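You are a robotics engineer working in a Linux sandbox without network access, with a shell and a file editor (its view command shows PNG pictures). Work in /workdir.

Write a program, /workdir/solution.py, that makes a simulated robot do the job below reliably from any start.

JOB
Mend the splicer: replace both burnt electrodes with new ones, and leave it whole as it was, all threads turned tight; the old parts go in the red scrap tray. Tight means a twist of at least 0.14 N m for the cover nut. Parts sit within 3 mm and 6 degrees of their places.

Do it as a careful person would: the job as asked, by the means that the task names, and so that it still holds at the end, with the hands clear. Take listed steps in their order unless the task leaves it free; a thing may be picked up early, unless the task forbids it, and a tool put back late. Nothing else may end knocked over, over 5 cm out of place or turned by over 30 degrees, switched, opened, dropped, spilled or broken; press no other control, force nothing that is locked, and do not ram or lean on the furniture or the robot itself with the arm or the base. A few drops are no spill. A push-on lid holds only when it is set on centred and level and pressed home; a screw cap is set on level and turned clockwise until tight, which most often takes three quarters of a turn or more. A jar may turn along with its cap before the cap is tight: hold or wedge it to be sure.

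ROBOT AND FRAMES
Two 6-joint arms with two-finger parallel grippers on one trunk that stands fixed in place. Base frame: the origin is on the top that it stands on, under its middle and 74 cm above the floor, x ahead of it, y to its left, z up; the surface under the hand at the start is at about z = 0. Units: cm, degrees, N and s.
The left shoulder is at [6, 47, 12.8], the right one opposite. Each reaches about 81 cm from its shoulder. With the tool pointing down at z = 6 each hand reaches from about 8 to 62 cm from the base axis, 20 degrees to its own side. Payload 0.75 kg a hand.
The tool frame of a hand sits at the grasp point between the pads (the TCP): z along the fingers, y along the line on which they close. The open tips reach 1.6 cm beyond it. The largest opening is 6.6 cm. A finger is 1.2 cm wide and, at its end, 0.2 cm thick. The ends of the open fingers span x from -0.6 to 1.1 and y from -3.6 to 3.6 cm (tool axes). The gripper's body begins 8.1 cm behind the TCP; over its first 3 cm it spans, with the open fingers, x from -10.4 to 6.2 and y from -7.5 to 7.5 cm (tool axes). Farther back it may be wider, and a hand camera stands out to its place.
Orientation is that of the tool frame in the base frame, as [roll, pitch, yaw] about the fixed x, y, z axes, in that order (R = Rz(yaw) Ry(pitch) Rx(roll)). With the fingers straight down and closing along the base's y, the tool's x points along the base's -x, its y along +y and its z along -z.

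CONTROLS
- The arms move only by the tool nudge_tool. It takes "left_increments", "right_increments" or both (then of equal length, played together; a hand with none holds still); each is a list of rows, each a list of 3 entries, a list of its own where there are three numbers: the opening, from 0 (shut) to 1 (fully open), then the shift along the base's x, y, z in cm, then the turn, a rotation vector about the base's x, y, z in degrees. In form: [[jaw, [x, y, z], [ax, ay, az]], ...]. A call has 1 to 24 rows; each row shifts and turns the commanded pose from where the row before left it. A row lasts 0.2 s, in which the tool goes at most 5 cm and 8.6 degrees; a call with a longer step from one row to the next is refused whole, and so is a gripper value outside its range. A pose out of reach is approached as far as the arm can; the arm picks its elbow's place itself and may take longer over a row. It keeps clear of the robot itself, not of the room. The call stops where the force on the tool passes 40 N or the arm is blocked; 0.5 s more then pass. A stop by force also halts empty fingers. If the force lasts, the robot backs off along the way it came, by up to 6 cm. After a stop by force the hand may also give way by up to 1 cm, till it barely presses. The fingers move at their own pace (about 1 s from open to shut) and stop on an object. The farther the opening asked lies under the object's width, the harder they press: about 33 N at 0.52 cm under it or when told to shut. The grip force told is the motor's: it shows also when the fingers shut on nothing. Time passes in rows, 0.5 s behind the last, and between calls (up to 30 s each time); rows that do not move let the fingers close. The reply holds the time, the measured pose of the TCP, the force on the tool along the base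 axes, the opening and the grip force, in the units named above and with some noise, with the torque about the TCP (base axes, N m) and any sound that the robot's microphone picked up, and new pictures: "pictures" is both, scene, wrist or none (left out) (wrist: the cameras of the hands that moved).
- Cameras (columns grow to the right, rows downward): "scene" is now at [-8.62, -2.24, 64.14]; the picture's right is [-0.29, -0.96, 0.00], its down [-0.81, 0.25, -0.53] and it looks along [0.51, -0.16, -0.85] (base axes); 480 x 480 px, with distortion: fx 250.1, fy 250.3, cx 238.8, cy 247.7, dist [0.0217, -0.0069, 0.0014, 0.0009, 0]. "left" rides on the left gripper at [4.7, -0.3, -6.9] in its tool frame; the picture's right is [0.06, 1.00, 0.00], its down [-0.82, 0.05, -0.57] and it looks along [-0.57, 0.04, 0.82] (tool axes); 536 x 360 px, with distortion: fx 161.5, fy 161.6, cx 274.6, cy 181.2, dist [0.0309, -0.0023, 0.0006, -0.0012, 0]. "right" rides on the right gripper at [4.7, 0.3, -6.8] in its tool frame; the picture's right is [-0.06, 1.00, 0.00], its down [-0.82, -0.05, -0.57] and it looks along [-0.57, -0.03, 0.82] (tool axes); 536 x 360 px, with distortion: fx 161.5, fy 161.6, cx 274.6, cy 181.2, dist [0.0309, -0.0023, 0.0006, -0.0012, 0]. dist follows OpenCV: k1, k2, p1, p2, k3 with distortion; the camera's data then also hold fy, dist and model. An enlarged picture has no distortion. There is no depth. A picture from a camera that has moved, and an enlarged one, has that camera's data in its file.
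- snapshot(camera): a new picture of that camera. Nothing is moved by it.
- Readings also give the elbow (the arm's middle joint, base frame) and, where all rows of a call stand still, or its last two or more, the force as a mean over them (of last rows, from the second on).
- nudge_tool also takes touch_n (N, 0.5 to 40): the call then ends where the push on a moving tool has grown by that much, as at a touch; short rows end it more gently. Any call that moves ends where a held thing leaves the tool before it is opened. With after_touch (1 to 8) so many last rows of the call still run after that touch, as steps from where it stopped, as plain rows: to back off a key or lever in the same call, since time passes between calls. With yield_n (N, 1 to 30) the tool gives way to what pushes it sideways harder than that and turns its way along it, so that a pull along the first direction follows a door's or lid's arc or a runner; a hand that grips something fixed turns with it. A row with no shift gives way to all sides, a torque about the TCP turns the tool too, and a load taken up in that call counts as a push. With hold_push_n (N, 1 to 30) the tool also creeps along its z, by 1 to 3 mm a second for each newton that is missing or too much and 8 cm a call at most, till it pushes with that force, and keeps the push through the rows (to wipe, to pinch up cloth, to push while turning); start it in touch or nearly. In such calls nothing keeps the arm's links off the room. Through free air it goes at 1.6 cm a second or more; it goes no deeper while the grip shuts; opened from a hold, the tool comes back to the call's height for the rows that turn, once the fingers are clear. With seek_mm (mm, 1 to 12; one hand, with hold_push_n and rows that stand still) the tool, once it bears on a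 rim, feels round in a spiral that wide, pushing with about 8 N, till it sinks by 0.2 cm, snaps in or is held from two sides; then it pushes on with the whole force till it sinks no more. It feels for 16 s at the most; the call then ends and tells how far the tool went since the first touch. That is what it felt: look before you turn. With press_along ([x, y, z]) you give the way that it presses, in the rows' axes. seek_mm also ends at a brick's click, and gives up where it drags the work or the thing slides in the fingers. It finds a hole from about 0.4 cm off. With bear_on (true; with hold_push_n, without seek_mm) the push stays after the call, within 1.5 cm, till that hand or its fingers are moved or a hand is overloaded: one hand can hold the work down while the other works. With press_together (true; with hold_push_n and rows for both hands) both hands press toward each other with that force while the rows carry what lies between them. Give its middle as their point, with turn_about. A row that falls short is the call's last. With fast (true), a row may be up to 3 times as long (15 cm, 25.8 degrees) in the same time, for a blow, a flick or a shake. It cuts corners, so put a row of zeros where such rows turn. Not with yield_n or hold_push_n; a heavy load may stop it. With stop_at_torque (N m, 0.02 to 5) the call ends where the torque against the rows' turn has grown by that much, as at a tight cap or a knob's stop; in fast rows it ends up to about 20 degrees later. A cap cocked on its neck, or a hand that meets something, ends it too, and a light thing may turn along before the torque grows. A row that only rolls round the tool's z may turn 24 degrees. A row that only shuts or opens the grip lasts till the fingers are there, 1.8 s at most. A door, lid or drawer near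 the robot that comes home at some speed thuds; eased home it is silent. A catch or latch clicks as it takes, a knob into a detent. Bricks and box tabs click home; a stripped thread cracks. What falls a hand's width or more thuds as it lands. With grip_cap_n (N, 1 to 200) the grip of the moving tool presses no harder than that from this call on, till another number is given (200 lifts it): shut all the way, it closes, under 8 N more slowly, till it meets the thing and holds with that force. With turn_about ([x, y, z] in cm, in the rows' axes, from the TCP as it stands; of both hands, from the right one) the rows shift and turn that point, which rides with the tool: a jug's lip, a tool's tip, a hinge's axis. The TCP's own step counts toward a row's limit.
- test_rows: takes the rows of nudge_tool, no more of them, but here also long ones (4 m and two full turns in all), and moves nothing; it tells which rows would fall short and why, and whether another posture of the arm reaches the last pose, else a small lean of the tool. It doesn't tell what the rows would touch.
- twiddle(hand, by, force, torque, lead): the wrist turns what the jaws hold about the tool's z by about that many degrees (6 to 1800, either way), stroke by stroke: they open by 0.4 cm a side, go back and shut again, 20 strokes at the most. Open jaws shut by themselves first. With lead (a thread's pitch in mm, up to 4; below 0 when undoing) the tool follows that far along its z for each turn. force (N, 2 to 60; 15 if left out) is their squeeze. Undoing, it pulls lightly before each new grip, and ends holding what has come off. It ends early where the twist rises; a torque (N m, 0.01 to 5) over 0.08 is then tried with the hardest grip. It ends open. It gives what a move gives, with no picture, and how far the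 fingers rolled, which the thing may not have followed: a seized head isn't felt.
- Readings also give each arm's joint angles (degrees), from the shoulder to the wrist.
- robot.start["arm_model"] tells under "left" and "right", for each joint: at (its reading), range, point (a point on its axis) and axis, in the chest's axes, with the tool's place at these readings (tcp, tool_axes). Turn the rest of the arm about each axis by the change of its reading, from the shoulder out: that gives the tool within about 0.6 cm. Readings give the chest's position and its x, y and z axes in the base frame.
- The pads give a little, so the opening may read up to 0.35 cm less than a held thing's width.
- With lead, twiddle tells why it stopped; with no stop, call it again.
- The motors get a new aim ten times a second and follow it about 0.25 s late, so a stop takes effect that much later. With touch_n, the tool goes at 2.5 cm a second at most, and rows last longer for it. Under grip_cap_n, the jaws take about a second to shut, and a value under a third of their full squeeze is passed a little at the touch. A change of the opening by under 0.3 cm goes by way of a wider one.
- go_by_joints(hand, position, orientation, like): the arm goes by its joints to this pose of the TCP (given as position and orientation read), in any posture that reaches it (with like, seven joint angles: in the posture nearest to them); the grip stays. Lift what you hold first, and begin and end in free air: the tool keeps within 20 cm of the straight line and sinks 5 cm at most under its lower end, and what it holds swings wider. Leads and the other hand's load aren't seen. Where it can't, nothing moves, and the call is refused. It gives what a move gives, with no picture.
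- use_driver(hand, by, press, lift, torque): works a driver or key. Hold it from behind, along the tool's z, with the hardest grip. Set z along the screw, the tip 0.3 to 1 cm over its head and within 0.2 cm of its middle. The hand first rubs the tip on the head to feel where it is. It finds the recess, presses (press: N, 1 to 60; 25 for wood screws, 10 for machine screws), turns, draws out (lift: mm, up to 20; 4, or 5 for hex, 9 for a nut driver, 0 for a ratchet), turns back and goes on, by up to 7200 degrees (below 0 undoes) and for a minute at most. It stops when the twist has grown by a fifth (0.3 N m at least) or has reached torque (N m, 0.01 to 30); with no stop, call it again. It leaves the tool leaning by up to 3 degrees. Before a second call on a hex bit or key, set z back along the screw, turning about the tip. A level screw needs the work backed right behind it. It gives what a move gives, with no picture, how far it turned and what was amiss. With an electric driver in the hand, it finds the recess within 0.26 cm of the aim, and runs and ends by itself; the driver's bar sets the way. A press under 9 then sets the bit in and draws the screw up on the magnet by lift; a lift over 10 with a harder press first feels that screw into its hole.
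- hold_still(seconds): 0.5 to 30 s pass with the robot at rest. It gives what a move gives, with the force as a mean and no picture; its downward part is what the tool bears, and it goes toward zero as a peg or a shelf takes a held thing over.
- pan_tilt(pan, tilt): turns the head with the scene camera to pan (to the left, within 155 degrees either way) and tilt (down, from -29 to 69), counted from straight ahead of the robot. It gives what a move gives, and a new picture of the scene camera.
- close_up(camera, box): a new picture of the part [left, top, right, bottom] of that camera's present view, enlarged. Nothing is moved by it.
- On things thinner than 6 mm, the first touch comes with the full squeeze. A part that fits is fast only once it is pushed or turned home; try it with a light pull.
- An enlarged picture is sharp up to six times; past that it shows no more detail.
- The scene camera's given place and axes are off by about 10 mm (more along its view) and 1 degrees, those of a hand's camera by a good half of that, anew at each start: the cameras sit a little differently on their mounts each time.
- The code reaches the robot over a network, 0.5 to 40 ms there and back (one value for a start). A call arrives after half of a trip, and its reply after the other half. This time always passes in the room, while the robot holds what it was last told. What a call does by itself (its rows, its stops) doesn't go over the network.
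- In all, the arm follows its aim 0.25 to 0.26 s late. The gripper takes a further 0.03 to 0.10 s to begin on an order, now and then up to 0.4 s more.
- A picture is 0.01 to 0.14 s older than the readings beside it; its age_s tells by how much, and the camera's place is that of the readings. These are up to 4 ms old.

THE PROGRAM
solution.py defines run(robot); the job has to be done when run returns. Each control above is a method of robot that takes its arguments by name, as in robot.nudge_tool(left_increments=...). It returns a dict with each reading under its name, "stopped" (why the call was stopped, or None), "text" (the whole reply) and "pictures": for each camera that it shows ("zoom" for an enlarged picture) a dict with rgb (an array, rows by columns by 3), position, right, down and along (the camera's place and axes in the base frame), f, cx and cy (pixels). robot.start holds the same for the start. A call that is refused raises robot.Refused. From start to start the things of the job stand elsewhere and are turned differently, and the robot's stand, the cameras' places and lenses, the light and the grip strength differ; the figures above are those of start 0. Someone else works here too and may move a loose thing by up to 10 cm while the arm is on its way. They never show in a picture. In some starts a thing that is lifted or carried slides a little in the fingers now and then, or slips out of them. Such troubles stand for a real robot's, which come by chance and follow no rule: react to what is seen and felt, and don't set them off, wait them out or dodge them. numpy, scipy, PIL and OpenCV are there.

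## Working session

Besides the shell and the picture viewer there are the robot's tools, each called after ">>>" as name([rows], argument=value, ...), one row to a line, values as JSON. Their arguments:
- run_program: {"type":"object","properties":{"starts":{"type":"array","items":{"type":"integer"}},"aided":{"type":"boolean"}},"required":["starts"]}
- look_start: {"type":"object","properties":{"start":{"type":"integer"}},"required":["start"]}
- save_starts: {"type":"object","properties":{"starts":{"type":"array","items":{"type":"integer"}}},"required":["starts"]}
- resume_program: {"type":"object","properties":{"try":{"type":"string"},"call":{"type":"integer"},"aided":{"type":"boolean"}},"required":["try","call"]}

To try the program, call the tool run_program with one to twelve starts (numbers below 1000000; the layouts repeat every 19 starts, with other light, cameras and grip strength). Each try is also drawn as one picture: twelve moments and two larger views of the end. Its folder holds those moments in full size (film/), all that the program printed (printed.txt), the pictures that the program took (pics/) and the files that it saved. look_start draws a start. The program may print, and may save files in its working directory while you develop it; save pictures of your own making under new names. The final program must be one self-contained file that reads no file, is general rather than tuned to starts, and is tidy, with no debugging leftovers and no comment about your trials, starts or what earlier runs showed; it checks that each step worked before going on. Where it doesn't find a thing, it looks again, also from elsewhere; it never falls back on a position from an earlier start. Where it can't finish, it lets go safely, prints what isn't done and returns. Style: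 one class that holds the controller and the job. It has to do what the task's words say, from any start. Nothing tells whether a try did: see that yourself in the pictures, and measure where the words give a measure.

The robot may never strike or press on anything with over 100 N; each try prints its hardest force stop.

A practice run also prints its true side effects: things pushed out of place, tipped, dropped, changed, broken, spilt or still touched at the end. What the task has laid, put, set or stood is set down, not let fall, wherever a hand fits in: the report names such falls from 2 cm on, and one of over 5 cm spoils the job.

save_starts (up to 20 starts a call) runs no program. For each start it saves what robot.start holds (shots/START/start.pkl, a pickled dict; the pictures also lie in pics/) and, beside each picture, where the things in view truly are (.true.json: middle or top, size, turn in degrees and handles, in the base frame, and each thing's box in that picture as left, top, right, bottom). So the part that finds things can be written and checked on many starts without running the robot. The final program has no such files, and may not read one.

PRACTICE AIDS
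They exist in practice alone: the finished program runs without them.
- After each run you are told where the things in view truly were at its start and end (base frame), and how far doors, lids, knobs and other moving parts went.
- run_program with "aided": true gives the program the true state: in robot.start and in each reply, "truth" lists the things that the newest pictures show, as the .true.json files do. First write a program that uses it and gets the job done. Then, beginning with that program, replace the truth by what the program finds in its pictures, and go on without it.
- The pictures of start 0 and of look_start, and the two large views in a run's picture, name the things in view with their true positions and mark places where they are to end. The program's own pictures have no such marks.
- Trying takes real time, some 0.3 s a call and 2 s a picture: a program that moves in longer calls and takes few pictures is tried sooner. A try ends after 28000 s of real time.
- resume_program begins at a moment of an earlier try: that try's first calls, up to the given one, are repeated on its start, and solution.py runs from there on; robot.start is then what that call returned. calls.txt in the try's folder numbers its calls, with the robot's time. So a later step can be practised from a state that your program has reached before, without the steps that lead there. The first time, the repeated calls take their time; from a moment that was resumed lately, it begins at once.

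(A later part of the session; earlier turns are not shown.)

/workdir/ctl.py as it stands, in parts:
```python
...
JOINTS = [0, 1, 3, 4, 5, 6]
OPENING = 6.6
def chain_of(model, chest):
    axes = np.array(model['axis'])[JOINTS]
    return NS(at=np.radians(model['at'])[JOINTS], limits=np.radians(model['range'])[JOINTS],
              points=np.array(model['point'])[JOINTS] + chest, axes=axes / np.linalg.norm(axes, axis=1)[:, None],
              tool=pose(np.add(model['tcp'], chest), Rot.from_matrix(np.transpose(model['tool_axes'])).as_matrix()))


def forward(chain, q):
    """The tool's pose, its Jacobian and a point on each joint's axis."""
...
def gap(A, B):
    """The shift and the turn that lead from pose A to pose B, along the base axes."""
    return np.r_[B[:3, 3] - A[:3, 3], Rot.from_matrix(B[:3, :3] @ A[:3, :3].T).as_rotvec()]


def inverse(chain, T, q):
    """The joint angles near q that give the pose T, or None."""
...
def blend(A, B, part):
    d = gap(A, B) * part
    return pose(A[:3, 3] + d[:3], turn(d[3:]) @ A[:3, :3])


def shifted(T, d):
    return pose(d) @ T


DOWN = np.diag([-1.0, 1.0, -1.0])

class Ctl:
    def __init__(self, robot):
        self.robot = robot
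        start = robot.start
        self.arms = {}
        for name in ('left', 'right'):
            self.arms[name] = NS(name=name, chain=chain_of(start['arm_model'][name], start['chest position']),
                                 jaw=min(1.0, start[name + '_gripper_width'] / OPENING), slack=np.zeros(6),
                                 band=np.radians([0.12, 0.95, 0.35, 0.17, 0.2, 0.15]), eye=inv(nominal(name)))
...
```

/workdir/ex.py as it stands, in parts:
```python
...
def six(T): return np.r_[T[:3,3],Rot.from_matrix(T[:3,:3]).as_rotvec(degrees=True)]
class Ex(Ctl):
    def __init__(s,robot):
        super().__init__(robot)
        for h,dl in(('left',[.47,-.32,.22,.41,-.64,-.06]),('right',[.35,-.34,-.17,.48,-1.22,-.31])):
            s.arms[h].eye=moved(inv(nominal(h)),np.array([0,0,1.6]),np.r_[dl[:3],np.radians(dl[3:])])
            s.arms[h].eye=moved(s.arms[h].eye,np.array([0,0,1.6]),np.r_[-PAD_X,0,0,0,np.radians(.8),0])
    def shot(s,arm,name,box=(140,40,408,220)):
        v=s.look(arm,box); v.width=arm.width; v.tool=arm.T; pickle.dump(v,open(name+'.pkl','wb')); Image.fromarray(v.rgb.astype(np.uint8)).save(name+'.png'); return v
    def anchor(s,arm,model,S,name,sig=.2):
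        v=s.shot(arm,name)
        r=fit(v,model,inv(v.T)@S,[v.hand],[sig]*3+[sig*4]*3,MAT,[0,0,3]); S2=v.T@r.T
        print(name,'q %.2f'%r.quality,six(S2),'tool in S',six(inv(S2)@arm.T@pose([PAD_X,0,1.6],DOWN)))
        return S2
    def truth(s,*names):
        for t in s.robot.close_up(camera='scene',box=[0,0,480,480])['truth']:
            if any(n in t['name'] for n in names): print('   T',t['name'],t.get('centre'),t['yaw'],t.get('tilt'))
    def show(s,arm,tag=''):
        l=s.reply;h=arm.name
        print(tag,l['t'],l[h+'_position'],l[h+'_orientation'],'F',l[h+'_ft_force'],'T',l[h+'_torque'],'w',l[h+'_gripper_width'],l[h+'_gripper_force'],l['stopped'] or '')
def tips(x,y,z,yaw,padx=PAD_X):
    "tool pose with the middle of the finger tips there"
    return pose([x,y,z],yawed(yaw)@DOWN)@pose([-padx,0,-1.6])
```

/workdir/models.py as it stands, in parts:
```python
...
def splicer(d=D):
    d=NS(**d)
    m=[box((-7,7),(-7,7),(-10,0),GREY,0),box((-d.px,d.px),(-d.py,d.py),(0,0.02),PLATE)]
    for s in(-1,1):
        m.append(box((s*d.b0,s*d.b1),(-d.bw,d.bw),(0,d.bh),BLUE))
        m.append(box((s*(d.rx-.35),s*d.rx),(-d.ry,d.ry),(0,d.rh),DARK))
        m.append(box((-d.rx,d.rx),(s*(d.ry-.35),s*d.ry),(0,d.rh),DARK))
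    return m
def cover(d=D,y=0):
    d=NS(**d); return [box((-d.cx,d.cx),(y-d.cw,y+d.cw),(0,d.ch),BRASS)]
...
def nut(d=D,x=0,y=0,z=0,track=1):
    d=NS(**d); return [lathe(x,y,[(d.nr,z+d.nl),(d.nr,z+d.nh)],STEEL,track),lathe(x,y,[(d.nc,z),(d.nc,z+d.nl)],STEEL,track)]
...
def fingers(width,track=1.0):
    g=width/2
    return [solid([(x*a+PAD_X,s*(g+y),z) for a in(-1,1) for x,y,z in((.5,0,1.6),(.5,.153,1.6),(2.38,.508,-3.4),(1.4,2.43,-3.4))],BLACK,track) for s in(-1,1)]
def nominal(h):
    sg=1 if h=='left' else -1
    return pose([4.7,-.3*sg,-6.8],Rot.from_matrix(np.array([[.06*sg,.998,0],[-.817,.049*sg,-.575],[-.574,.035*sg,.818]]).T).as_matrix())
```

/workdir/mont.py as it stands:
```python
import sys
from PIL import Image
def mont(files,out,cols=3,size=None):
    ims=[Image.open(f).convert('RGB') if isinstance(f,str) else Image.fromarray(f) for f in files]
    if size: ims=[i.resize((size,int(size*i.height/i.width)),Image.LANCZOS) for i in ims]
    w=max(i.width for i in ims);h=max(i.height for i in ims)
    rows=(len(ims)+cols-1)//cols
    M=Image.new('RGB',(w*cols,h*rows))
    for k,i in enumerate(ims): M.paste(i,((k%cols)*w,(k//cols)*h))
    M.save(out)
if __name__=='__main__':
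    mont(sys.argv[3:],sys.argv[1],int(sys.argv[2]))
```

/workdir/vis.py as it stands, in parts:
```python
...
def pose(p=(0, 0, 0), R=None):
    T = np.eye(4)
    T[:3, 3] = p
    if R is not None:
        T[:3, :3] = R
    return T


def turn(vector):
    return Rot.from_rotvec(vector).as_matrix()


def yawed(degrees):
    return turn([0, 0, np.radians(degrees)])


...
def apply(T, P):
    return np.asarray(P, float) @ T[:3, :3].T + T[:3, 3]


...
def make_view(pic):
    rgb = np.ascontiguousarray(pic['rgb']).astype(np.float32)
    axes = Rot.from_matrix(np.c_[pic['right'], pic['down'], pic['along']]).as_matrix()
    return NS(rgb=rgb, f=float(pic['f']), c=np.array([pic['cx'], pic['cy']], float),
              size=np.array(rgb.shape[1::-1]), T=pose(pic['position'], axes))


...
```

```bash
cd /workdir; python3 - <<'E'
s=open('ctl_old.py').read()
head=s[:s.index('class Ctl:')]
body='''def dead_band(chain, q):
    """The middle and half the width of the range in which each joint's aim may lie without moving it."""
    reach = np.hypot(*(forward(chain, q)[0][:2, 3] - chain.points[0, :2]))
    return (np.radians([0, -0.021 * reach, -0.5, 0, 0, 0]),
            np.radians([0.11, 0.1 + 0.015 * reach, 0.35, 0.17, 0.27, 0.13]))


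class Ctl:
    def __init__(self, robot):
        self.robot = robot
        start = robot.start
        self.arms = {name: NS(name=name, chain=chain_of(start['arm_model'][name], start['chest position']),
                              jaw=min(1.0, start[name + '_gripper_width'] / OPENING), aim=None,
                              eye=inv(nominal(name)))
                     for name in ('left', 'right')}
        self.absorb(start)

    def absorb(self, reply):
        self.reply = reply
        for name, arm in self.arms.items():
            arm.T = pose(reply[name + '_position'],
                         Rot.from_euler('xyz', reply[name + '_orientation'], degrees=True).as_matrix())
            rough = np.radians(reply[name + '_joint angles'])[JOINTS]
            fine = inverse(arm.chain, arm.T, rough)
            arm.q = rough if fine is None or np.abs(fine - rough).max() > 0.02 else fine
            arm.width = reply[name + '_gripper_width']
            arm.force = np.array(reply[name + '_ft_force'])
            arm.torque = np.array(reply[name + '_torque'])
        return reply

    def synchronise(self, arm):
        """Gives the arm an absolute aim at the place where it rests, so that the aim is known from here on."""
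        arm.aim = arm.q + dead_band(arm.chain, arm.q)[0]
        T = forward(arm.chain, arm.aim)[0]
        self.absorb(self.robot.go_by_joints(
            hand=arm.name, position=T[:3, 3].tolist(), like=np.insert(np.degrees(arm.q), 2, 0).tolist(),
            orientation=Rot.from_matrix(T[:3, :3]).as_euler('xyz', degrees=True).tolist()))

    def send(self, arm, aims, **options):
        """Sends the arm through these aims (joint angles); False if it was stopped."""
        rows, last = [], forward(arm.chain, arm.aim)[0]
        for aim in aims:
            T = forward(arm.chain, aim)[0]
            d, last = gap(last, T), T
            shift, angle = np.linalg.norm(d[:3]), np.degrees(np.linalg.norm(d[3:]))
            rolling = shift < 1e-3 and np.linalg.norm(np.cross(d[3:], T[:3, 2])) < 1e-4
            n = int(max(shift / 4.8, angle / (23 if rolling else 8.4))) + 1
            rows += [[float(arm.jaw), (d[:3] / n).tolist(), np.degrees(d[3:] / n).tolist()]] * n
        for first in range(0, len(rows), 24):
            reply = self.absorb(self.robot.nudge_tool(**{arm.name + '_increments': rows[first:first + 24]}, **options))
            if reply['stopped']:
                arm.aim = arm.q
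                return False
        arm.aim = aims[-1]
        return True

    def follow(self, arm, path, **options):
        """Moves through these joint angles, leading each joint by its dead band."""
        path = np.vstack([arm.q, path])
        steps = np.diff(path, axis=0)
        sides = np.sign(steps) * (np.ptp(path, axis=0) > np.radians(0.04))
        aims = []
        for q, side in zip(path, np.vstack([0.8 * sides[0], sides])):
            middle, band = dead_band(arm.chain, q)
            aims.append(q + middle + side * band)
        return self.send(arm, aims, **options)

    def line(self, arm, goal, step=2.0, **options):
        d = gap(arm.T, goal)
        n = int(max(np.linalg.norm(d[:3]) / step, np.degrees(np.linalg.norm(d[3:])) / 7.0)) + 1
        path, q = [], arm.q
        for k in range(n):
            q = inverse(arm.chain, blend(arm.T, goal, (k + 1) / n), q)
            path.append(q)
        return self.follow(arm, path, **options)

    def relax(self, arm):
        """Sets each joint's aim to the middle of its dead band, where it neither pushes nor creeps."""
        return self.send(arm, [arm.q + dead_band(arm.chain, arm.q)[0]])

    def roll(self, arm, degrees, rate=22.0, **options):
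        """Turns the hand about its own axis, anticlockwise as seen from above."""
        n = int(abs(degrees) / rate) + 1
        step = np.r_[np.zeros(5), np.radians(degrees) / n * np.sign(forward(arm.chain, arm.q)[1][5, 5])]
        return self.send(arm, [arm.aim + (k + 1) * step for k in range(n)], **options)

    def settle(self, arm, goal, point=(0, 0, 1.6), across=0.07, high=0.15, tries=6):
        """Brings a point that rides with the tool to where it lies when the tool is at the goal."""
        for k in range(tries + 1):
            error = apply(goal, point) - apply(arm.T, point)
            tilt = np.degrees(np.linalg.norm(gap(arm.T, goal)[3:]))
            if self.verbose: print('   settle', k, error, round(tilt, 2))
            if np.hypot(*error[:2]) < across and abs(error[2]) < high and tilt < 0.8:
                return True
            if k < tries:
                self.line(arm, goal)
        return False

    def grip(self, arm, width, **options):
        arm.jaw = float(np.clip(width / OPENING, 0, 1))
        return self.send(arm, [arm.aim], **options)

    def look(self, arm, box=(140, 40, 408, 220)):
        reply = self.robot.close_up(camera=arm.name, box=list(box))
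        view = make_view(reply['pictures']['zoom'])
        view.truth = reply.get('truth')
        view.T = view.T @ inv(nominal(arm.name)) @ inv(arm.eye)
        view.hand = (fingers(arm.width), arm.eye)
        return view
'''
open('ctl.py','w').write(head+body)
s=open('ex.py').read()
s=s.replace("class Ex(Ctl):\n","class Ex(Ctl):\n    verbose=True\n")
open('ex.py','w').write(s)
E
cat runs/009_start0/calls.txt | sed -n 50,66p
cat > solution.py <<'E'
import sys,time; sys.path.insert(0,'/workdir')
from ex import *
def run(robot):
    c=Ex(robot);a=c.arms['left'];c.synchronise(a);c.show(a,'sync')
    S=pose([19.25,2.45,10.13],turn(np.radians([1.9,.3,-88.75])));d=D
    base=splicer()+cover(d,2.7)+cover(d,-2.7);nuts=nut(d,1.8,2.7,1.7)+nut(d,1.8,-2.7,1.7)
    c.line(a,S@tips(1.8,2.7,4.5,0,0));c.relax(a)
    r0=np.degrees(a.q[5]);c.roll(a,-140-r0);c.show(a,'rolled');yaw=-140-r0
    S=c.anchor(a,base+nuts,S,'b0',.3)
    c.line(a,S@tips(1.8,2.7,2.55,yaw,0),step=.5);c.settle(a,S@tips(1.8,2.7,2.55,yaw,0));c.relax(a)
    S=c.anchor(a,base+nuts,S,'b1')
    home=a.q.copy()
    for k in range(5):
        c.grip(a,0);c.show(a,'grip')
        c.roll(a,300);c.show(a,'turn');c.truth('nut')
        z=a.T[2,3]
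        c.line(a,shifted(a.T,[0,0,.4]),step=.2);c.show(a,'pull')
        c.shot(a,'d%d'%k)
        if a.T[2,3]-z>.25: break
        c.relax(a);c.grip(a,3.2);c.show(a,'open')
        c.roll(a,-300);c.show(a,'back')
    c.line(a,shifted(a.T,[0,0,2]),step=.4);c.show(a,'lift');c.shot(a,'e0');c.truth('nut','body')
E
```

```text
50 62.8 s close_up
51 63.8 s nudge_tool
52 64.5 s nudge_tool
53 64.5 s close_up
54 66.2 s nudge_tool
55 68.1 s nudge_tool
56 69.7 s nudge_tool
57 69.7 s close_up
58 70.9 s nudge_tool
59 72.2 s nudge_tool
60 73.6 s nudge_tool
61 73.6 s close_up
62 75.3 s nudge_tool
63 75.3 s close_up
64 138.5 s twiddle
65 138.5 s close_up
66 138.7 s close_up
```

>>> resume_program(try="009_start0", call=61, aided=true)

```text
start 0: the program ran to its end; ended at 206 s after 62 calls; force stops 0; side effects: none; picture: runs/014_start0/film.png
truly, at the start (base frame, cm): splicer body middle [18.7, 2.2, 6.3], turned -89.0 degrees; new electrode middle [11.6, -15.7, 0.6], turned -150.0 degrees; new electrode middle [24.8, -9.0, 0.6], turned -50.0 degrees; wind hood middle [18.8, 2.2, 12.9], turned -89.0 degrees; red scrap tray top [19.5, -27.0, 0.4], turned -90.0 degrees; leaflet middle [39.8, -12.6, 13.3], turned -91.0 degrees; red scrap tray middle [19.5, -27.0, 1.3], turned -90.0 degrees; electrode holder middle [6.0, -23.5, 0.5], turned -90.0 degrees
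truly, at the end (base frame, cm): splicer body middle [19.3, 2.9, 6.3], turned -83.0 degrees; new electrode middle [11.6, -15.7, 0.6], turned -150.0 degrees; electrode cover middle [16.7, 2.6, 10.9], turned -83.0 degrees; new electrode middle [24.8, -9.0, 0.6], turned -50.0 degrees; electrode cover middle [22.0, 3.2, 10.9], turned -83.0 degrees; mirror bridge middle [29.4, 26.5, 0.5], turned -90.0 degrees; cover nut middle [16.9, 0.8, 12.6], turned -83.0 degrees; cover nut middle [22.3, 1.4, 13.0], turned -36.0 degrees; wind hood middle [18.4, 24.4, 2.9], turned -90.0 degrees; burnt electrode middle [17.5, 2.7, 10.6], turned -83.0 degrees; burnt electrode middle [21.2, 3.1, 10.6], turned 97.0 degrees; red scrap tray top [19.5, -27.0, 0.4], turned -90.0 degrees; leaflet middle [39.8, -12.6, 13.3], turned -91.0 degrees; red scrap tray middle [19.5, -27.0, 1.3], turned -90.0 degrees; electrode holder middle [6.0, -23.5, 0.5], turned -90.0 degrees
ver nut [16.3, 0.4, 12.6] -88.0 0
   T cover nut [21.7, 0.6, 12.8] 149.0 0
pull 120.3 [22.18, 0.95, 14.58] [-178.9, 1.5, -92.1] F [0.3, 1.5, -14.3] T [-0.33, -0.05, 0.01] w 2.02 33.0 
open 123.0 [22.23, 1.03, 14.58] [-179.0, 1.6, -92.0] F [-0.8, 2.9, -1.4] T [-0.15, -0.17, 0.02] w 3.22 0.0 
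back 132.5 [22.26, 0.87, 14.71] [-178.3, -0.4, -31.8] F [-1.3, 0.6, -1.3] T [-0.17, -0.13, -0.04] w 3.22 0.1 
grip 133.4 [22.31, 1.04, 14.69] [-178.1, -0.1, -31.7] F [-1.1, 3.9, 0.1] T [-0.17, -0.15, -0.01] w 2.04 32.9 
turn 142.9 [22.22, 0.99, 14.78] [-178.9, 1.4, -92.4] F [2.6, -6.1, 5.6] T [0.36, 0.21, -0.02] w 2.04 32.9 
   T cover nut [16.5, 0.5, 12.6] -87.0 0
   T cover nut [21.9, 0.9, 12.8] 88.0 0
pull 144.2 [22.31, 1.11, 14.8] [-178.9, 1.6, -92.2] F [-1.4, 6.3, -16.0] T [-0.32, -0.05, 0.04] w 2.04 32.3 
open 146.9 [22.31, 1.12, 14.79] [-179.0, 1.6, -92.2] F [-0.9, 2.3, -0.7] T [-0.15, -0.14, 0.0] w 3.24 0.0 
back 156.3 [22.32, 1.13, 14.85] [-178.0, -0.2, -31.8] F [-2.7, 9.1, -4.4] T [-0.18, -0.14, 0.0] w 3.24 0.0 
grip 157.3 [22.44, 1.17, 14.86] [-178.0, -0.2, -32.0] F [2.3, -4.7, 3.0] T [0.25, 0.06, 0.05] w 2.03 32.6 
turn 166.8 [22.32, 1.11, 14.91] [-178.8, 1.4, -92.3] F [-0.7, 2.9, 0.2] T [0.02, 0.29, -0.01] w 2.02 32.8 
   T cover nut [16.6, 0.6, 12.6] -86.0 0
   T cover nut [22.0, 1.0, 12.9] 25.0 0
pull 168.2 [22.44, 1.27, 14.93] [-178.9, 1.8, -92.1] F [-2.2, 8.1, -13.5] T [-0.3, -0.06, 0.0] w 2.02 32.3 
open 170.9 [22.45, 1.28, 14.92] [-178.9, 1.8, -92.0] F [-1.2, 4.2, -0.8] T [-0.09, -0.15, -0.02] w 3.22 0.1 
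back 180.3 [22.49, 1.22, 14.94] [-178.0, -0.3, -31.7] F [1.4, -3.0, 1.0] T [-0.04, -0.09, -0.01] w 3.22 0.1 
grip 181.4 [22.58, 1.38, 14.95] [-177.8, 0.0, -32.0] F [-2.4, 7.9, -0.4] T [-0.16, -0.16, 0.04] w 2.04 33.2 
turn 190.9 [22.45, 1.31, 15.03] [-179.0, 1.7, -92.3] F [-3.5, 9.5, -0.2] T [-0.22, 0.15, -0.02] w 2.04 33.0 
   T cover nut [16.7, 0.7, 12.6] -84.0 0
   T cover nut [22.1, 1.2, 13.0] -36.0 0
pull 192.3 [22.58, 1.54, 15.06] [-179.0, 2.1, -92.0] F [-2.7, 9.2, -10.9] T [-0.27, -0.14, 0.0] w 2.04 33.0 
open 194.1 [22.63, 1.47, 15.03] [-179.0, 1.9, -92.0] F [-0.2, -0.8, -0.2] T [0.13, -0.01, -0.03] w 3.24 0.0 
back 203.5 [22.59, 1.54, 15.02] [-177.7, 0.2, -31.7] F [2.0, -1.6, -0.3] T [0.1, -0.05, 0.04] w 3.24 0.0 
lift 205.5 [22.56, 1.57, 16.93] [-177.6, 0.4, -31.9] F [-2.7, 8.2, -2.3] T [0.0, -0.09, 0.01] w 3.24 0.1 
   T splicer body [19.3, 2.9, 6.3] -83.0 0
   T cover nut [16.9, 0.8, 12.6] -83.0 0
   T cover nut [22.3, 1.4, 13.0] -36.0 0
```

```bash
cd /workdir; head -22 runs/014_start0/printed.txt; cd runs/014_start0; python3 ../../mont.py /tmp/m.png 2 b1.png d0.png d4.png e0.png
```

```text
sync 74.3 [21.98, 0.73, 15.77] [178.9, -1.3, 91.7] F [-1.7, 4.9, -3.1] T [-0.22, 0.04, -0.04] w 3.38 0.0 
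rolled 80.1 [21.87, 0.54, 16.25] [-178.2, -0.1, -31.1] F [1.6, -5.3, 3.0] T [0.23, -0.04, -0.01] w 3.38 0.1 
b0 q 0.90 [ 19.2    2.52  10.11   1.63  -0.07 -88.66] tool in S [   2.08    2.99    4.52   -0.54    0.23 -122.44]
   settle 0 [-0.03  0.11  0.06] 0.36
   settle 1 [-0.01  0.06  0.07] 0.18
b1 q 0.84 [ 19.17   2.47  10.09   1.8   -0.22 -88.63] tool in S [   2.05    3.04    2.51    0.14   -0.4  -123.05]
grip 85.5 [21.89, 0.65, 14.32] [-178.6, -0.4, -31.7] F [-2.9, 7.6, -0.1] T [-0.29, -0.14, 0.0] w 2.04 32.1 
turn 94.9 [21.87, 0.62, 14.39] [-178.9, 0.9, -92.3] F [0.6, -2.2, 0.4] T [0.18, -0.3, -0.06] w 2.04 33.8 
   T cover nut [16.1, 0.4, 12.6] -89.0 0
   T cover nut [21.5, 0.4, 12.7] -150.0 0
pull 96.3 [22.01, 0.81, 14.42] [-178.9, 1.3, -92.0] F [-1.2, 8.6, -16.2] T [-0.32, -0.09, 0.0] w 2.04 33.2 
open 98.9 [22.02, 0.82, 14.42] [-178.9, 1.4, -91.9] F [-1.4, 3.8, -0.9] T [-0.14, -0.14, -0.01] w 3.24 0.1 
back 108.4 [22.05, 0.77, 14.49] [-178.4, -0.3, -31.9] F [-0.8, -0.7, -1.4] T [-0.2, -0.13, 0.0] w 3.24 0.0 
grip 109.5 [22.1, 0.84, 14.49] [-178.3, -0.3, -31.9] F [0.8, -2.2, -0.5] T [0.25, -0.19, -0.04] w 2.03 33.4 
turn 119.0 [22.04, 0.81, 14.58] [-178.9, 1.2, -92.5] F [-1.1, 1.4, 0.3] T [-0.08, 0.15, -0.02] w 2.03 33.0 
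   T cover nut [16.3, 0.4, 12.6] -88.0 0
   T cover nut [21.7, 0.6, 12.8] 149.0 0
pull 120.3 [22.18, 0.95, 14.58] [-178.9, 1.5, -92.1] F [0.3, 1.5, -14.3] T [-0.33, -0.05, 0.01] w 2.02 33.0 
open 123.0 [22.23, 1.03, 14.58] [-179.0, 1.6, -92.0] F [-0.8, 2.9, -1.4] T [-0.15, -0.17, 0.02] w 3.22 0.0 
back 132.5 [22.26, 0.87, 14.71] [-178.3, -0.4, -31.8] F [-1.3, 0.6, -1.3] T [-0.17, -0.13, -0.04] w 3.22 0.1 
grip 133.4 [22.31, 1.04, 14.69] [-178.1, -0.1, -31.7] F [-1.1, 3.9, 0.1] T [-0.17, -0.15, -0.01] w 2.04 32.9 
turn 142.9 [22.22, 0.99, 14.78] [-178.9, 1.4, -92.4] F [2.6, -6.1, 5.6] T [0.36, 0.21, -0.02] w 2.04 32.9 
```

View /tmp/m.png

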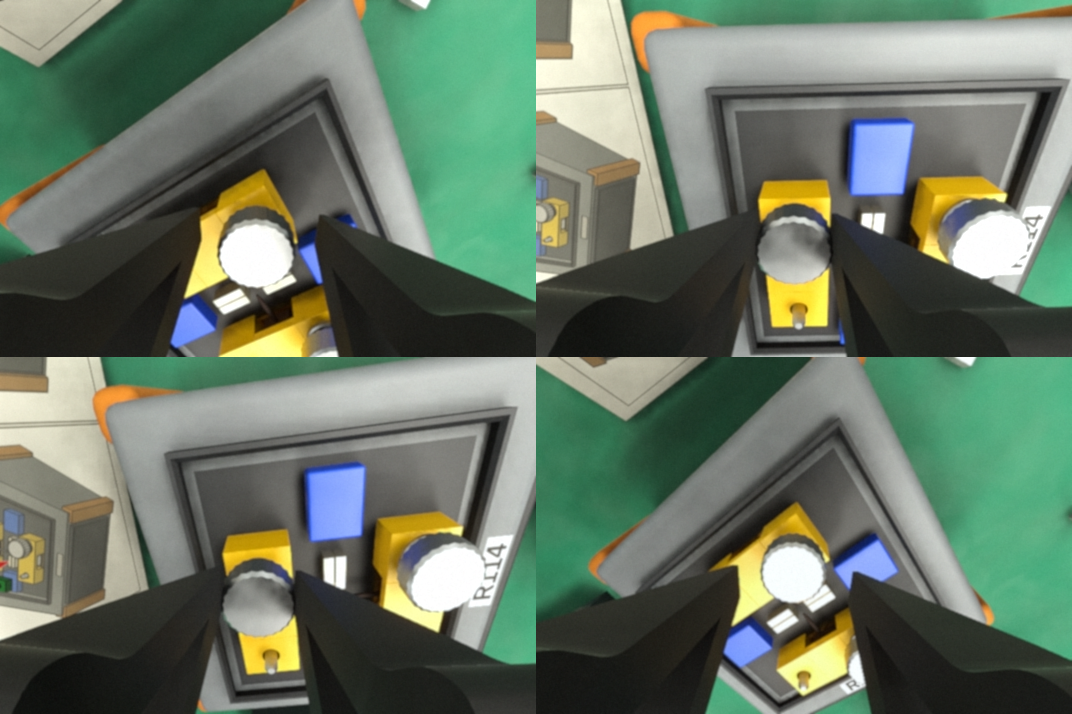

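```bash
cd /workdir; tail -12 runs/014_start0/calls.txt
cat > solution.py <<'E'
import sys,time; sys.path.insert(0,'/workdir')
from ex import *
def run(robot):
    c=Ex(robot);a=c.arms['left'];c.synchronise(a);c.show(a,'sync')
    S=pose([19.7,3.1,10.1],turn(np.radians([1.8,0,-83])));d=D
    base=splicer()+cover(d,2.7)+cover(d,-2.7);nuts=nut(d,1.8,2.7,2.1)+nut(d,1.8,-2.7,1.7)
    S=c.anchor(a,base+nuts,S,'b0',.3)
    yaw=six(inv(S)@a.T@pose([0,0,0],DOWN))[5]
    c.line(a,S@tips(1.8,2.7,2.95,yaw,0),step=.5);c.settle(a,S@tips(1.8,2.7,2.95,yaw,0));c.relax(a)
    S=c.anchor(a,base+nuts,S,'b1')
    for k in range(8):
        c.grip(a,0);c.show(a,'grip')
        c.roll(a,300);c.show(a,'turn');c.truth('nut')
        z=a.T[2,3]
        c.follow(a,[a.q-np.radians([0,.35,0,0,0,0])]);c.show(a,'pull')
        if a.T[2,3]-z>.15: break
        c.relax(a);c.grip(a,3.2);c.show(a,'open')
        c.roll(a,-300);c.show(a,'back')
    c.shot(a,'d0')
    c.line(a,shifted(a.T,[0,0,2]),step=.4);c.show(a,'lift');c.shot(a,'e0');c.truth('nut','body')
E
```

```text
112 186.8 s nudge_tool
113 190.9 s nudge_tool
114 190.9 s close_up
115 192.3 s nudge_tool
116 192.3 s close_up
117 193.2 s nudge_tool
118 194.1 s nudge_tool
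119 199.4 s nudge_tool
120 203.5 s nudge_tool
121 205.5 s nudge_tool
122 205.5 s close_up
123 205.6 s close_up
```

>>> resume_program(try="014_start0", call=121, aided=true)

```text
start 0: the program ran to its end; ended at 271 s after 34 calls; force stops 0; side effects: mend nut is still touched; picture: runs/015_start0/film.png
truly, at the start (base frame, cm): splicer body middle [18.7, 2.2, 6.3], turned -89.0 degrees; new electrode middle [11.6, -15.7, 0.6], turned -150.0 degrees; new electrode middle [24.8, -9.0, 0.6], turned -50.0 degrees; wind hood middle [18.8, 2.2, 12.9], turned -89.0 degrees; red scrap tray top [19.5, -27.0, 0.4], turned -90.0 degrees; leaflet middle [39.8, -12.6, 13.3], turned -91.0 degrees; red scrap tray middle [19.5, -27.0, 1.3], turned -90.0 degrees; electrode holder middle [6.0, -23.5, 0.5], turned -90.0 degrees
truly, at the end (base frame, cm): splicer body middle [19.3, 2.9, 6.3], turned -83.0 degrees; new electrode middle [11.6, -15.7, 0.6], turned -150.0 degrees; electrode cover middle [16.7, 2.6, 10.9], turned -83.0 degrees; new electrode middle [24.8, -9.0, 0.6], turned -50.0 degrees; electrode cover middle [22.0, 3.2, 10.9], turned -83.0 degrees; mirror bridge middle [29.4, 26.5, 0.5], turned -90.0 degrees; cover nut middle [16.9, 0.8, 12.6], turned -83.0 degrees; cover nut middle [22.2, 1.5, 15.2], turned 140.0 degrees; wind hood middle [18.4, 24.4, 2.9], turned -90.0 degrees; burnt electrode middle [17.5, 2.7, 10.6], turned -83.0 degrees; burnt electrode middle [21.2, 3.1, 10.6], turned 97.0 degrees; red scrap tray top [19.5, -27.0, 0.4], turned -90.0 degrees; leaflet middle [39.8, -12.6, 13.3], turned -91.0 degrees; red scrap tray middle [19.5, -27.0, 1.3], turned -90.0 degrees; electrode holder middle [6.0, -23.5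, 0.5], turned -90.0 degrees
sync 206.2 [22.59, 1.62, 16.93] [-177.5, 0.4, -32.0] F [-1.2, 3.9, -3.3] T [-0.09, 0.07, 0.0] w 3.24 0.1 
b0 q 0.92 [ 19.79   3.23  10.14   1.71  -0.3  -82.01] tool in S [   2.04    2.94    5.15   -1.57    0.64 -130.  ]
   settle 0 [-0.    0.1   0.01] 0.22
   settle 1 [-0.    0.09  0.02] 0.22
   settle 2 [ 0.04 -0.03  0.11] 0.15
b1 q 0.86 [ 19.78   3.2   10.12   2.05  -0.27 -82.21] tool in S [   1.93    2.96    2.84    0.18   -0.21 -129.77]
grip 213.0 [22.53, 1.75, 14.6] [-178.4, -0.4, -32.1] F [-1.9, 5.6, -0.7] T [-0.25, -0.13, 0.01] w 2.04 32.9 
turn 222.5 [22.62, 1.81, 14.67] [-178.6, 1.2, -92.1] F [2.3, -6.8, 3.0] T [0.13, -0.08, -0.06] w 2.04 32.6 
   T cover nut [16.9, 0.8, 12.6] -83.0 0
   T cover nut [22.3, 1.4, 13.1] -100.0 0
pull 223.4 [22.62, 1.81, 14.67] [-178.6, 1.2, -92.0] F [2.6, -7.8, -5.6] T [0.09, -0.04, -0.02] w 2.04 32.9 
open 225.5 [22.59, 1.8, 14.67] [-178.6, 1.2, -92.0] F [-1.3, 2.1, -0.8] T [-0.11, -0.13, 0.0] w 3.24 0.0 
back 235.0 [22.61, 1.73, 14.82] [-178.4, -0.7, -31.9] F [0.8, -1.1, 1.1] T [0.05, -0.09, -0.01] w 3.24 0.1 
grip 235.9 [22.59, 1.69, 14.82] [-178.4, -0.8, -32.2] F [2.0, -5.4, 3.4] T [0.17, 0.22, -0.02] w 2.05 33.0 
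turn 245.5 [22.59, 1.74, 14.86] [-178.4, 0.9, -92.2] F [-0.6, 2.5, 0.9] T [-0.09, -0.08, -0.04] w 2.05 32.9 
   T cover nut [16.9, 0.8, 12.6] -83.0 0
   T cover nut [22.2, 1.5, 13.1] -160.0 1
pull 246.4 [22.59, 1.74, 14.94] [-178.4, 0.9, -92.2] F [1.0, -2.9, -3.2] T [-0.23, -0.02, -0.02] w 2.05 32.4 
open 248.1 [22.63, 1.75, 14.95] [-178.2, 0.9, -92.2] F [0.4, 0.4, -0.6] T [-0.09, 0.04, 0.0] w 3.25 0.0 
back 257.7 [22.51, 1.74, 15.0] [-178.6, -0.9, -32.4] F [-0.1, 1.4, -0.3] T [0.1, 0.07, -0.02] w 3.25 0.1 
grip 258.7 [22.56, 1.75, 15.01] [-178.5, -1.0, -32.3] F [-0.4, 2.4, -1.3] T [-0.03, 0.1, -0.01] w 2.04 33.2 
turn 268.1 [22.55, 1.76, 15.05] [-178.2, 0.8, -92.3] F [-1.9, 6.5, 0.0] T [-0.24, -0.06, 0.01] w 2.04 33.2 
   T cover nut [16.9, 0.8, 12.6] -83.0 0
   T cover nut [22.2, 1.5, 13.1] 139.0 1
pull 269.1 [22.6, 1.74, 15.23] [-178.1, 0.6, -92.2] F [4.3, -10.3, -1.1] T [-0.02, -0.03, -0.02] w 2.04 32.8 
lift 271.1 [22.59, 1.84, 17.09] [-178.2, 0.8, -92.1] F [0.7, -2.8, -5.5] T [-0.2, -0.06, 0.04] w 2.04 33.0 
   T splicer body [19.3, 2.9, 6.3] -83.0 0
   T cover nut [16.9, 0.8, 12.6] -83.0 0
   T cover nut [22.2, 1.5, 15.2] 140.0 1
```

```bash
cd /workdir; tail -3 runs/015_start0/calls.txt; cd runs/015_start0; python3 ../../mont.py /tmp/m.png 2 d0.png e0.png
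```

```text
153 271.1 s nudge_tool
154 271.1 s close_up
155 271.3 s close_up
```

View /tmp/m.png

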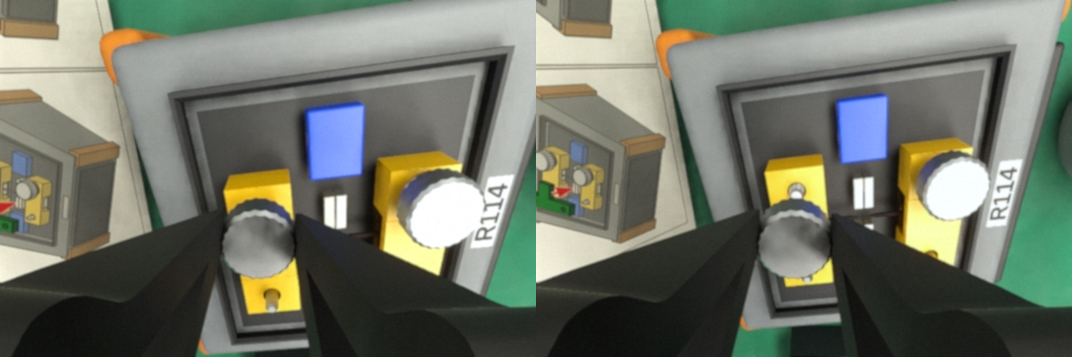

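```bash
cd /workdir; python3 - <<'E'
s=open('ctl.py').read()
s=s.replace("    def grip(self, arm","""    def lower(self, arm, goal, step=0.45):
        \"\"\"Goes to the goal in short stages, and stops where the tool lags behind; how far it is then left short.\"\"\"
        start, way = arm.T, goal[:3, 3] - arm.T[:3, 3]
        length = np.linalg.norm(way)
        n = int(length / step) + 1
        for k in range(1, n + 1):
            stage = blend(start, goal, k / n)
            self.line(arm, stage, step=0.25)
            if self.verbose: print('   lower', k, stage[:3, 3] - arm.T[:3, 3], arm.force)
            if (stage[:3, 3] - arm.T[:3, 3]) @ way / length > 0.25:
                break
        self.relax(arm)
        return (goal[:3, 3] - arm.T[:3, 3]) @ way / length

    def grip(self, arm""")
open('ctl.py','w').write(s)
E
cat > solution.py <<'E'
import sys,time; sys.path.insert(0,'/workdir')
from ex import *
def run(robot):
    c=Ex(robot);a=c.arms['left'];c.synchronise(a);c.show(a,'sync')
    S=pose([19.78,3.2,10.12],turn(np.radians([2,-.3,-82.2])));d=D
    L=pose([0,0,0],S[:3,:3]@yawed(82.2))
    def at(x,y,z,yaw): return pose([x,y,0])@L@tips(0,0,z,yaw)
    c.shot(a,'n0',(230,90,320,150))
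    c.line(a,shifted(a.T,[0,0,2]));c.shot(a,'n1',(215,50,335,130))
    c.line(a,at(7,24,17,45),step=4);c.line(a,at(7,24,2,45),step=3)
    print('short',c.lower(a,at(7,24,-1,45)));c.show(a);c.truth('nut')
    c.grip(a,3.2);c.line(a,shifted(a.T,[0,0,2]));c.shot(a,'n2',(215,60,335,140));c.truth('nut')
    c.line(a,at(7,24,17,45),step=4)
    c.grip(a,6.6)
    base=splicer()+cover(d,2.7)+cover(d,-2.7)+nut(d,1.8,-2.7,1.7)
    c.line(a,S@tips(0,2.7,3.6,90),step=4)
    S=c.anchor(a,base,S,'c0',.3);c.shot(a,'c0z',(205,50,345,144))
    c.settle(a,S@tips(0,2.7,2.4,90));c.line(a,S@tips(0,2.7,.8,90),step=.5);c.settle(a,S@tips(0,2.7,.8,90));c.relax(a)
    c.grip(a,0);c.show(a,'grip');c.shot(a,'c1')
    print('short',c.lower(a,shifted(a.T,S[:3,2]*3),step=1));c.show(a);c.shot(a,'c2');c.truth('cover','burnt','body')
    c.line(a,shifted(a.T,[0,0,3]));c.shot(a,'c3')
    c.line(a,at(6,16,17,0),step=4);c.line(a,at(6,16,2,0),step=3)
    print('short',c.lower(a,at(6,16,-1,0)));c.show(a)
    c.grip(a,6.6);c.line(a,shifted(a.T,[0,0,2]));c.shot(a,'c4',(205,60,345,154));c.truth('cover')
    c.line(a,at(6,16,17,0),step=4)
    base=splicer()+cover(d,-2.7)+nut(d,1.8,-2.7,1.7)
    for k,(x,y,yaw) in enumerate(((0,2.7,90),(0,2.7,180),(0,2.7,0))):
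        c.line(a,S@tips(x,y,4.2,yaw),step=4)
        S=c.anchor(a,base,S,'s%d'%k,.3);c.shot(a,'s%dz'%k,(215,40,335,120))
E
```

```text
(no output)
```

>>> resume_program(try="015_start0", call=153, aided=true)

```text
start 0: the program ran to its end; ended at 348 s after 69 calls; force stops 0; side effects: none; picture: runs/016_start0/film.png
truly, at the start (base frame, cm): splicer body middle [18.7, 2.2, 6.3], turned -89.0 degrees; new electrode middle [11.6, -15.7, 0.6], turned -150.0 degrees; new electrode middle [24.8, -9.0, 0.6], turned -50.0 degrees; wind hood middle [18.8, 2.2, 12.9], turned -89.0 degrees; red scrap tray top [19.5, -27.0, 0.4], turned -90.0 degrees; leaflet middle [39.8, -12.6, 13.3], turned -91.0 degrees; red scrap tray middle [19.5, -27.0, 1.3], turned -90.0 degrees; electrode holder middle [6.0, -23.5, 0.5], turned -90.0 degrees
truly, at the end (base frame, cm): splicer body middle [19.3, 2.9, 6.3], turned -83.0 degrees; new electrode middle [11.6, -15.7, 0.6], turned -150.0 degrees; electrode cover middle [16.7, 2.5, 10.9], turned -83.0 degrees; new electrode middle [24.8, -9.0, 0.6], turned -50.0 degrees; electrode cover middle [22.1, 3.2, 10.9], turned -83.0 degrees; mirror bridge middle [29.4, 26.5, 0.5], turned -90.0 degrees; cover nut middle [16.9, 0.8, 12.6], turned -83.0 degrees; cover nut middle [22.3, 1.4, 13.1], turned 149.0 degrees; wind hood middle [18.4, 24.4, 2.9], turned -90.0 degrees; burnt electrode middle [17.5, 2.6, 10.6], turned -83.0 degrees; red scrap tray top [19.5, -27.0, 0.4], turned -90.0 degrees; leaflet middle [39.8, -12.6, 13.3], turned -91.0 degrees; red scrap tray middle [19.5, -27.0, 1.3], turned -90.0 degrees; electrode holder middle [6.0, -23.5, 0.5], turned -90.0 degrees
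  lower 4 [-0.11  0.08 -0.09] [ 0.7 -1.4  4.4]
   lower 5 [-0.08  0.11 -0.26] [ 2.   1.1 15.7]
short 1.122602184651313
 284.1 [7.31, 24.03, 1.72] [-179.4, 1.3, -134.9] F [1.0, -5.0, -1.1] T [0.12, 0.09, 0.06] w 2.08 0.7 
   T cover nut [16.9, 0.8, 12.6] -83.0 0
   T cover nut [22.3, 1.4, 13.1] 147.0 0
   T cover nut [16.9, 0.8, 12.6] -83.0 0
   T cover nut [22.3, 1.4, 13.1] 147.0 0
c0 q 0.42 [ 20.24   1.95  10.41   1.67   0.29 -82.13] tool in S [-1.68  1.34  4.07  0.09 -0.48 87.95]
   settle 0 [ 1.6  -1.42 -1.68] 2.09
   settle 1 [ 1.4   0.44 -1.81] 3.06
   settle 2 [ 1.38  0.43 -1.8 ] 3.3
   settle 3 [ 1.41  0.33 -1.81] 3.24
   settle 4 [ 1.42  0.29 -1.8 ] 3.24
   settle 5 [ 1.41  0.33 -1.81] 3.33
   settle 6 [ 1.4   0.24 -1.76] 3.36
   settle 0 [ 1.35  0.88 -3.31] 5.07
   settle 1 [ 1.37  0.74 -3.32] 4.79
   settle 2 [ 1.36  0.89 -3.31] 5.27
   settle 3 [ 1.39  0.66 -3.27] 4.86
   settle 4 [ 1.4   0.59 -3.29] 4.72
   settle 5 [ 1.41  0.49 -3.27] 4.73
   settle 6 [ 1.43  0.44 -3.27] 4.64
grip 312.0 [21.69, 2.04, 16.02] [-177.7, 1.2, -175.2] F [2.1, -10.0, 2.5] T [0.21, 0.0, 0.04] w 0.0 25.8 
   lower 1 [ 0.02 -0.16 -0.1 ] [-0.1 -1.  -4.7]
   lower 2 [-0.03 -0.13  0.11] [-3.4 11.8 -4.9]
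   lower 3 [-0.02 -0.08  0.1 ] [-4.9 11.7 -5.1]
short 0.11147228067136494
 317.7 [21.67, 2.07, 18.91] [-178.0, 1.1, -175.2] F [2.4, -7.9, 2.3] T [0.14, 0.1, -0.02] w 0.0 25.6 
   T splicer body [19.3, 2.9, 6.3] -83.0 0
   T electrode cover [16.7, 2.5, 10.9] -83.0 0
   T electrode cover [22.1, 3.2, 10.9] -83.0 0
   T cover nut [16.9, 0.8, 12.6] -83.0 0
   T cover nut [22.3, 1.4, 13.1] 149.0 0
   T burnt electrode [17.5, 2.6, 10.6] -83.0 0
   lower 1 [ 0.01 -0.08 -0.01] [ 0.5 -1.3  3.2]
   lower 2 [-0.    0.15 -0.03] [-0.1  4.   1.4]
   lower 3 [ 0.02  0.04 -0.06] [ 0.  -1.   3.5]
   lower 4 [ 0.02  0.16 -0.09] [-0.4  5.9  1.4]
   lower 5 [-0.05  0.18 -0.27] [-0.1  2.9 12.4]
short 1.1354746839172998
 329.7 [6.33, 15.85, 1.75] [179.7, 1.4, 179.9] F [0.0, -2.6, 0.3] T [0.09, 0.08, 0.04] w 0.0 25.9 
   T electrode cover [16.7, 2.5, 10.9] -83.0 0
   T electrode cover [22.1, 3.2, 10.9] -83.0 0
   T cover nut [16.9, 0.8, 12.6] -83.0 0
   T cover nut [22.3, 1.4, 13.1] 149.0 0
s0 q 0.84 [ 19.94   3.15  10.1    2.05   0.36 -82.2 ] tool in S [ 0.86  3.02  4.41 -0.38 -0.06 90.12]
s1 q 0.86 [ 19.85   3.24  10.06   1.81   0.12 -82.13] tool in S [  0.18   2.92   4.26   0.34  -0.51 179.72]
s2 q 0.84 [ 19.9    3.13  10.07   1.8    0.02 -82.3 ] tool in S [-0.14  2.59  4.11 -0.24  0.51  0.28]
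```

```bash
cd /workdir; cd runs/016_start0; cat printed.txt; tail -3 calls.txt; python3 ../../mont.py /tmp/m.png 3 n0.png n1.png n2.png c0.png c0z.png c1.png c2.png c3.png c4.png;  python3 ../../mont.py /tmp/m2.png 2 s0.png s0z.png s1.png s1z.png s2.png s2z.png
```

```text
sync 271.9 [22.61, 1.74, 17.1] [-178.1, 0.6, -92.1] F [3.1, -8.0, 2.6] T [0.25, -0.02, 0.06] w 2.04 33.0 
   lower 1 [-0.06  0.16  0.04] [-0.2 -1.   3.3]
   lower 2 [-0.08  0.16 -0.01] [ 0.1 -1.   4.8]
   lower 3 [-0.08  0.13 -0.01] [-0.2 -1.4  3.4]
   lower 4 [-0.11  0.08 -0.09] [ 0.7 -1.4  4.4]
   lower 5 [-0.08  0.11 -0.26] [ 2.   1.1 15.7]
short 1.122602184651313
 284.1 [7.31, 24.03, 1.72] [-179.4, 1.3, -134.9] F [1.0, -5.0, -1.1] T [0.12, 0.09, 0.06] w 2.08 0.7 
   T cover nut [16.9, 0.8, 12.6] -83.0 0
   T cover nut [22.3, 1.4, 13.1] 147.0 0
   T cover nut [16.9, 0.8, 12.6] -83.0 0
   T cover nut [22.3, 1.4, 13.1] 147.0 0
c0 q 0.42 [ 20.24   1.95  10.41   1.67   0.29 -82.13] tool in S [-1.68  1.34  4.07  0.09 -0.48 87.95]
   settle 0 [ 1.6  -1.42 -1.68] 2.09
   settle 1 [ 1.4   0.44 -1.81] 3.06
   settle 2 [ 1.38  0.43 -1.8 ] 3.3
   settle 3 [ 1.41  0.33 -1.81] 3.24
   settle 4 [ 1.42  0.29 -1.8 ] 3.24
   settle 5 [ 1.41  0.33 -1.81] 3.33
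   settle 6 [ 1.4   0.24 -1.76] 3.36
   settle 0 [ 1.35  0.88 -3.31] 5.07
   settle 1 [ 1.37  0.74 -3.32] 4.79
   settle 2 [ 1.36  0.89 -3.31] 5.27
   settle 3 [ 1.39  0.66 -3.27] 4.86
   settle 4 [ 1.4   0.59 -3.29] 4.72
   settle 5 [ 1.41  0.49 -3.27] 4.73
   settle 6 [ 1.43  0.44 -3.27] 4.64
grip 312.0 [21.69, 2.04, 16.02] [-177.7, 1.2, -175.2] F [2.1, -10.0, 2.5] T [0.21, 0.0, 0.04] w 0.0 25.8 
   lower 1 [ 0.02 -0.16 -0.1 ] [-0.1 -1.  -4.7]
   lower 2 [-0.03 -0.13  0.11] [-3.4 11.8 -4.9]
   lower 3 [-0.02 -0.08  0.1 ] [-4.9 11.7 -5.1]
short 0.11147228067136494
 317.7 [21.67, 2.07, 18.91] [-178.0, 1.1, -175.2] F [2.4, -7.9, 2.3] T [0.14, 0.1, -0.02] w 0.0 25.6 
   T splicer body [19.3, 2.9, 6.3] -83.0 0
   T electrode cover [16.7, 2.5, 10.9] -83.0 0
   T electrode cover [22.1, 3.2, 10.9] -83.0 0
   T cover nut [16.9, 0.8, 12.6] -83.0 0
   T cover nut [22.3, 1.4, 13.1] 149.0 0
   T burnt electrode [17.5, 2.6, 10.6] -83.0 0
   lower 1 [ 0.01 -0.08 -0.01] [ 0.5 -1.3  3.2]
   lower 2 [-0.    0.15 -0.03] [-0.1  4.   1.4]
   lower 3 [ 0.02  0.04 -0.06] [ 0.  -1.   3.5]
   lower 4 [ 0.02  0.16 -0.09] [-0.4  5.9  1.4]
   lower 5 [-0.05  0.18 -0.27] [-0.1  2.9 12.4]
short 1.1354746839172998
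 329.7 [6.33, 15.85, 1.75] [179.7, 1.4, 179.9] F [0.0, -2.6, 0.3] T [0.09, 0.08, 0.04] w 0.0 25.9 
   T electrode cover [16.7, 2.5, 10.9] -83.0 0
   T electrode cover [22.1, 3.2, 10.9] -83.0 0
   T cover nut [16.9, 0.8, 12.6] -83.0 0
   T cover nut [22.3, 1.4, 13.1] 149.0 0
s0 q 0.84 [ 19.94   3.15  10.1    2.05   0.36 -82.2 ] tool in S [ 0.86  3.02  4.41 -0.38 -0.06 90.12]
s1 q 0.86 [ 19.85   3.24  10.06   1.81   0.12 -82.13] tool in S [  0.18   2.92   4.26   0.34  -0.51 179.72]
s2 q 0.84 [ 19.9    3.13  10.07   1.8    0.02 -82.3 ] tool in S [-0.14  2.59  4.11 -0.24  0.51  0.28]
220 346.8 s nudge_tool
221 346.8 s close_up
222 347.6 s close_up
```

```bash
cd /workdir; python3 - <<'E'
s=open('ex.py').read()
s=s.replace("        for h,dl in(","        for h in s.arms:\n            if robot.start[h+'_gripper_force']>5: s.arms[h].jaw=0\n        for h,dl in(",1)
s=s.replace("        return S2\n","        assert r.quality>.55\n        return S2\n")
open('ex.py','w').write(s)
E
```

```text
(no output)
```

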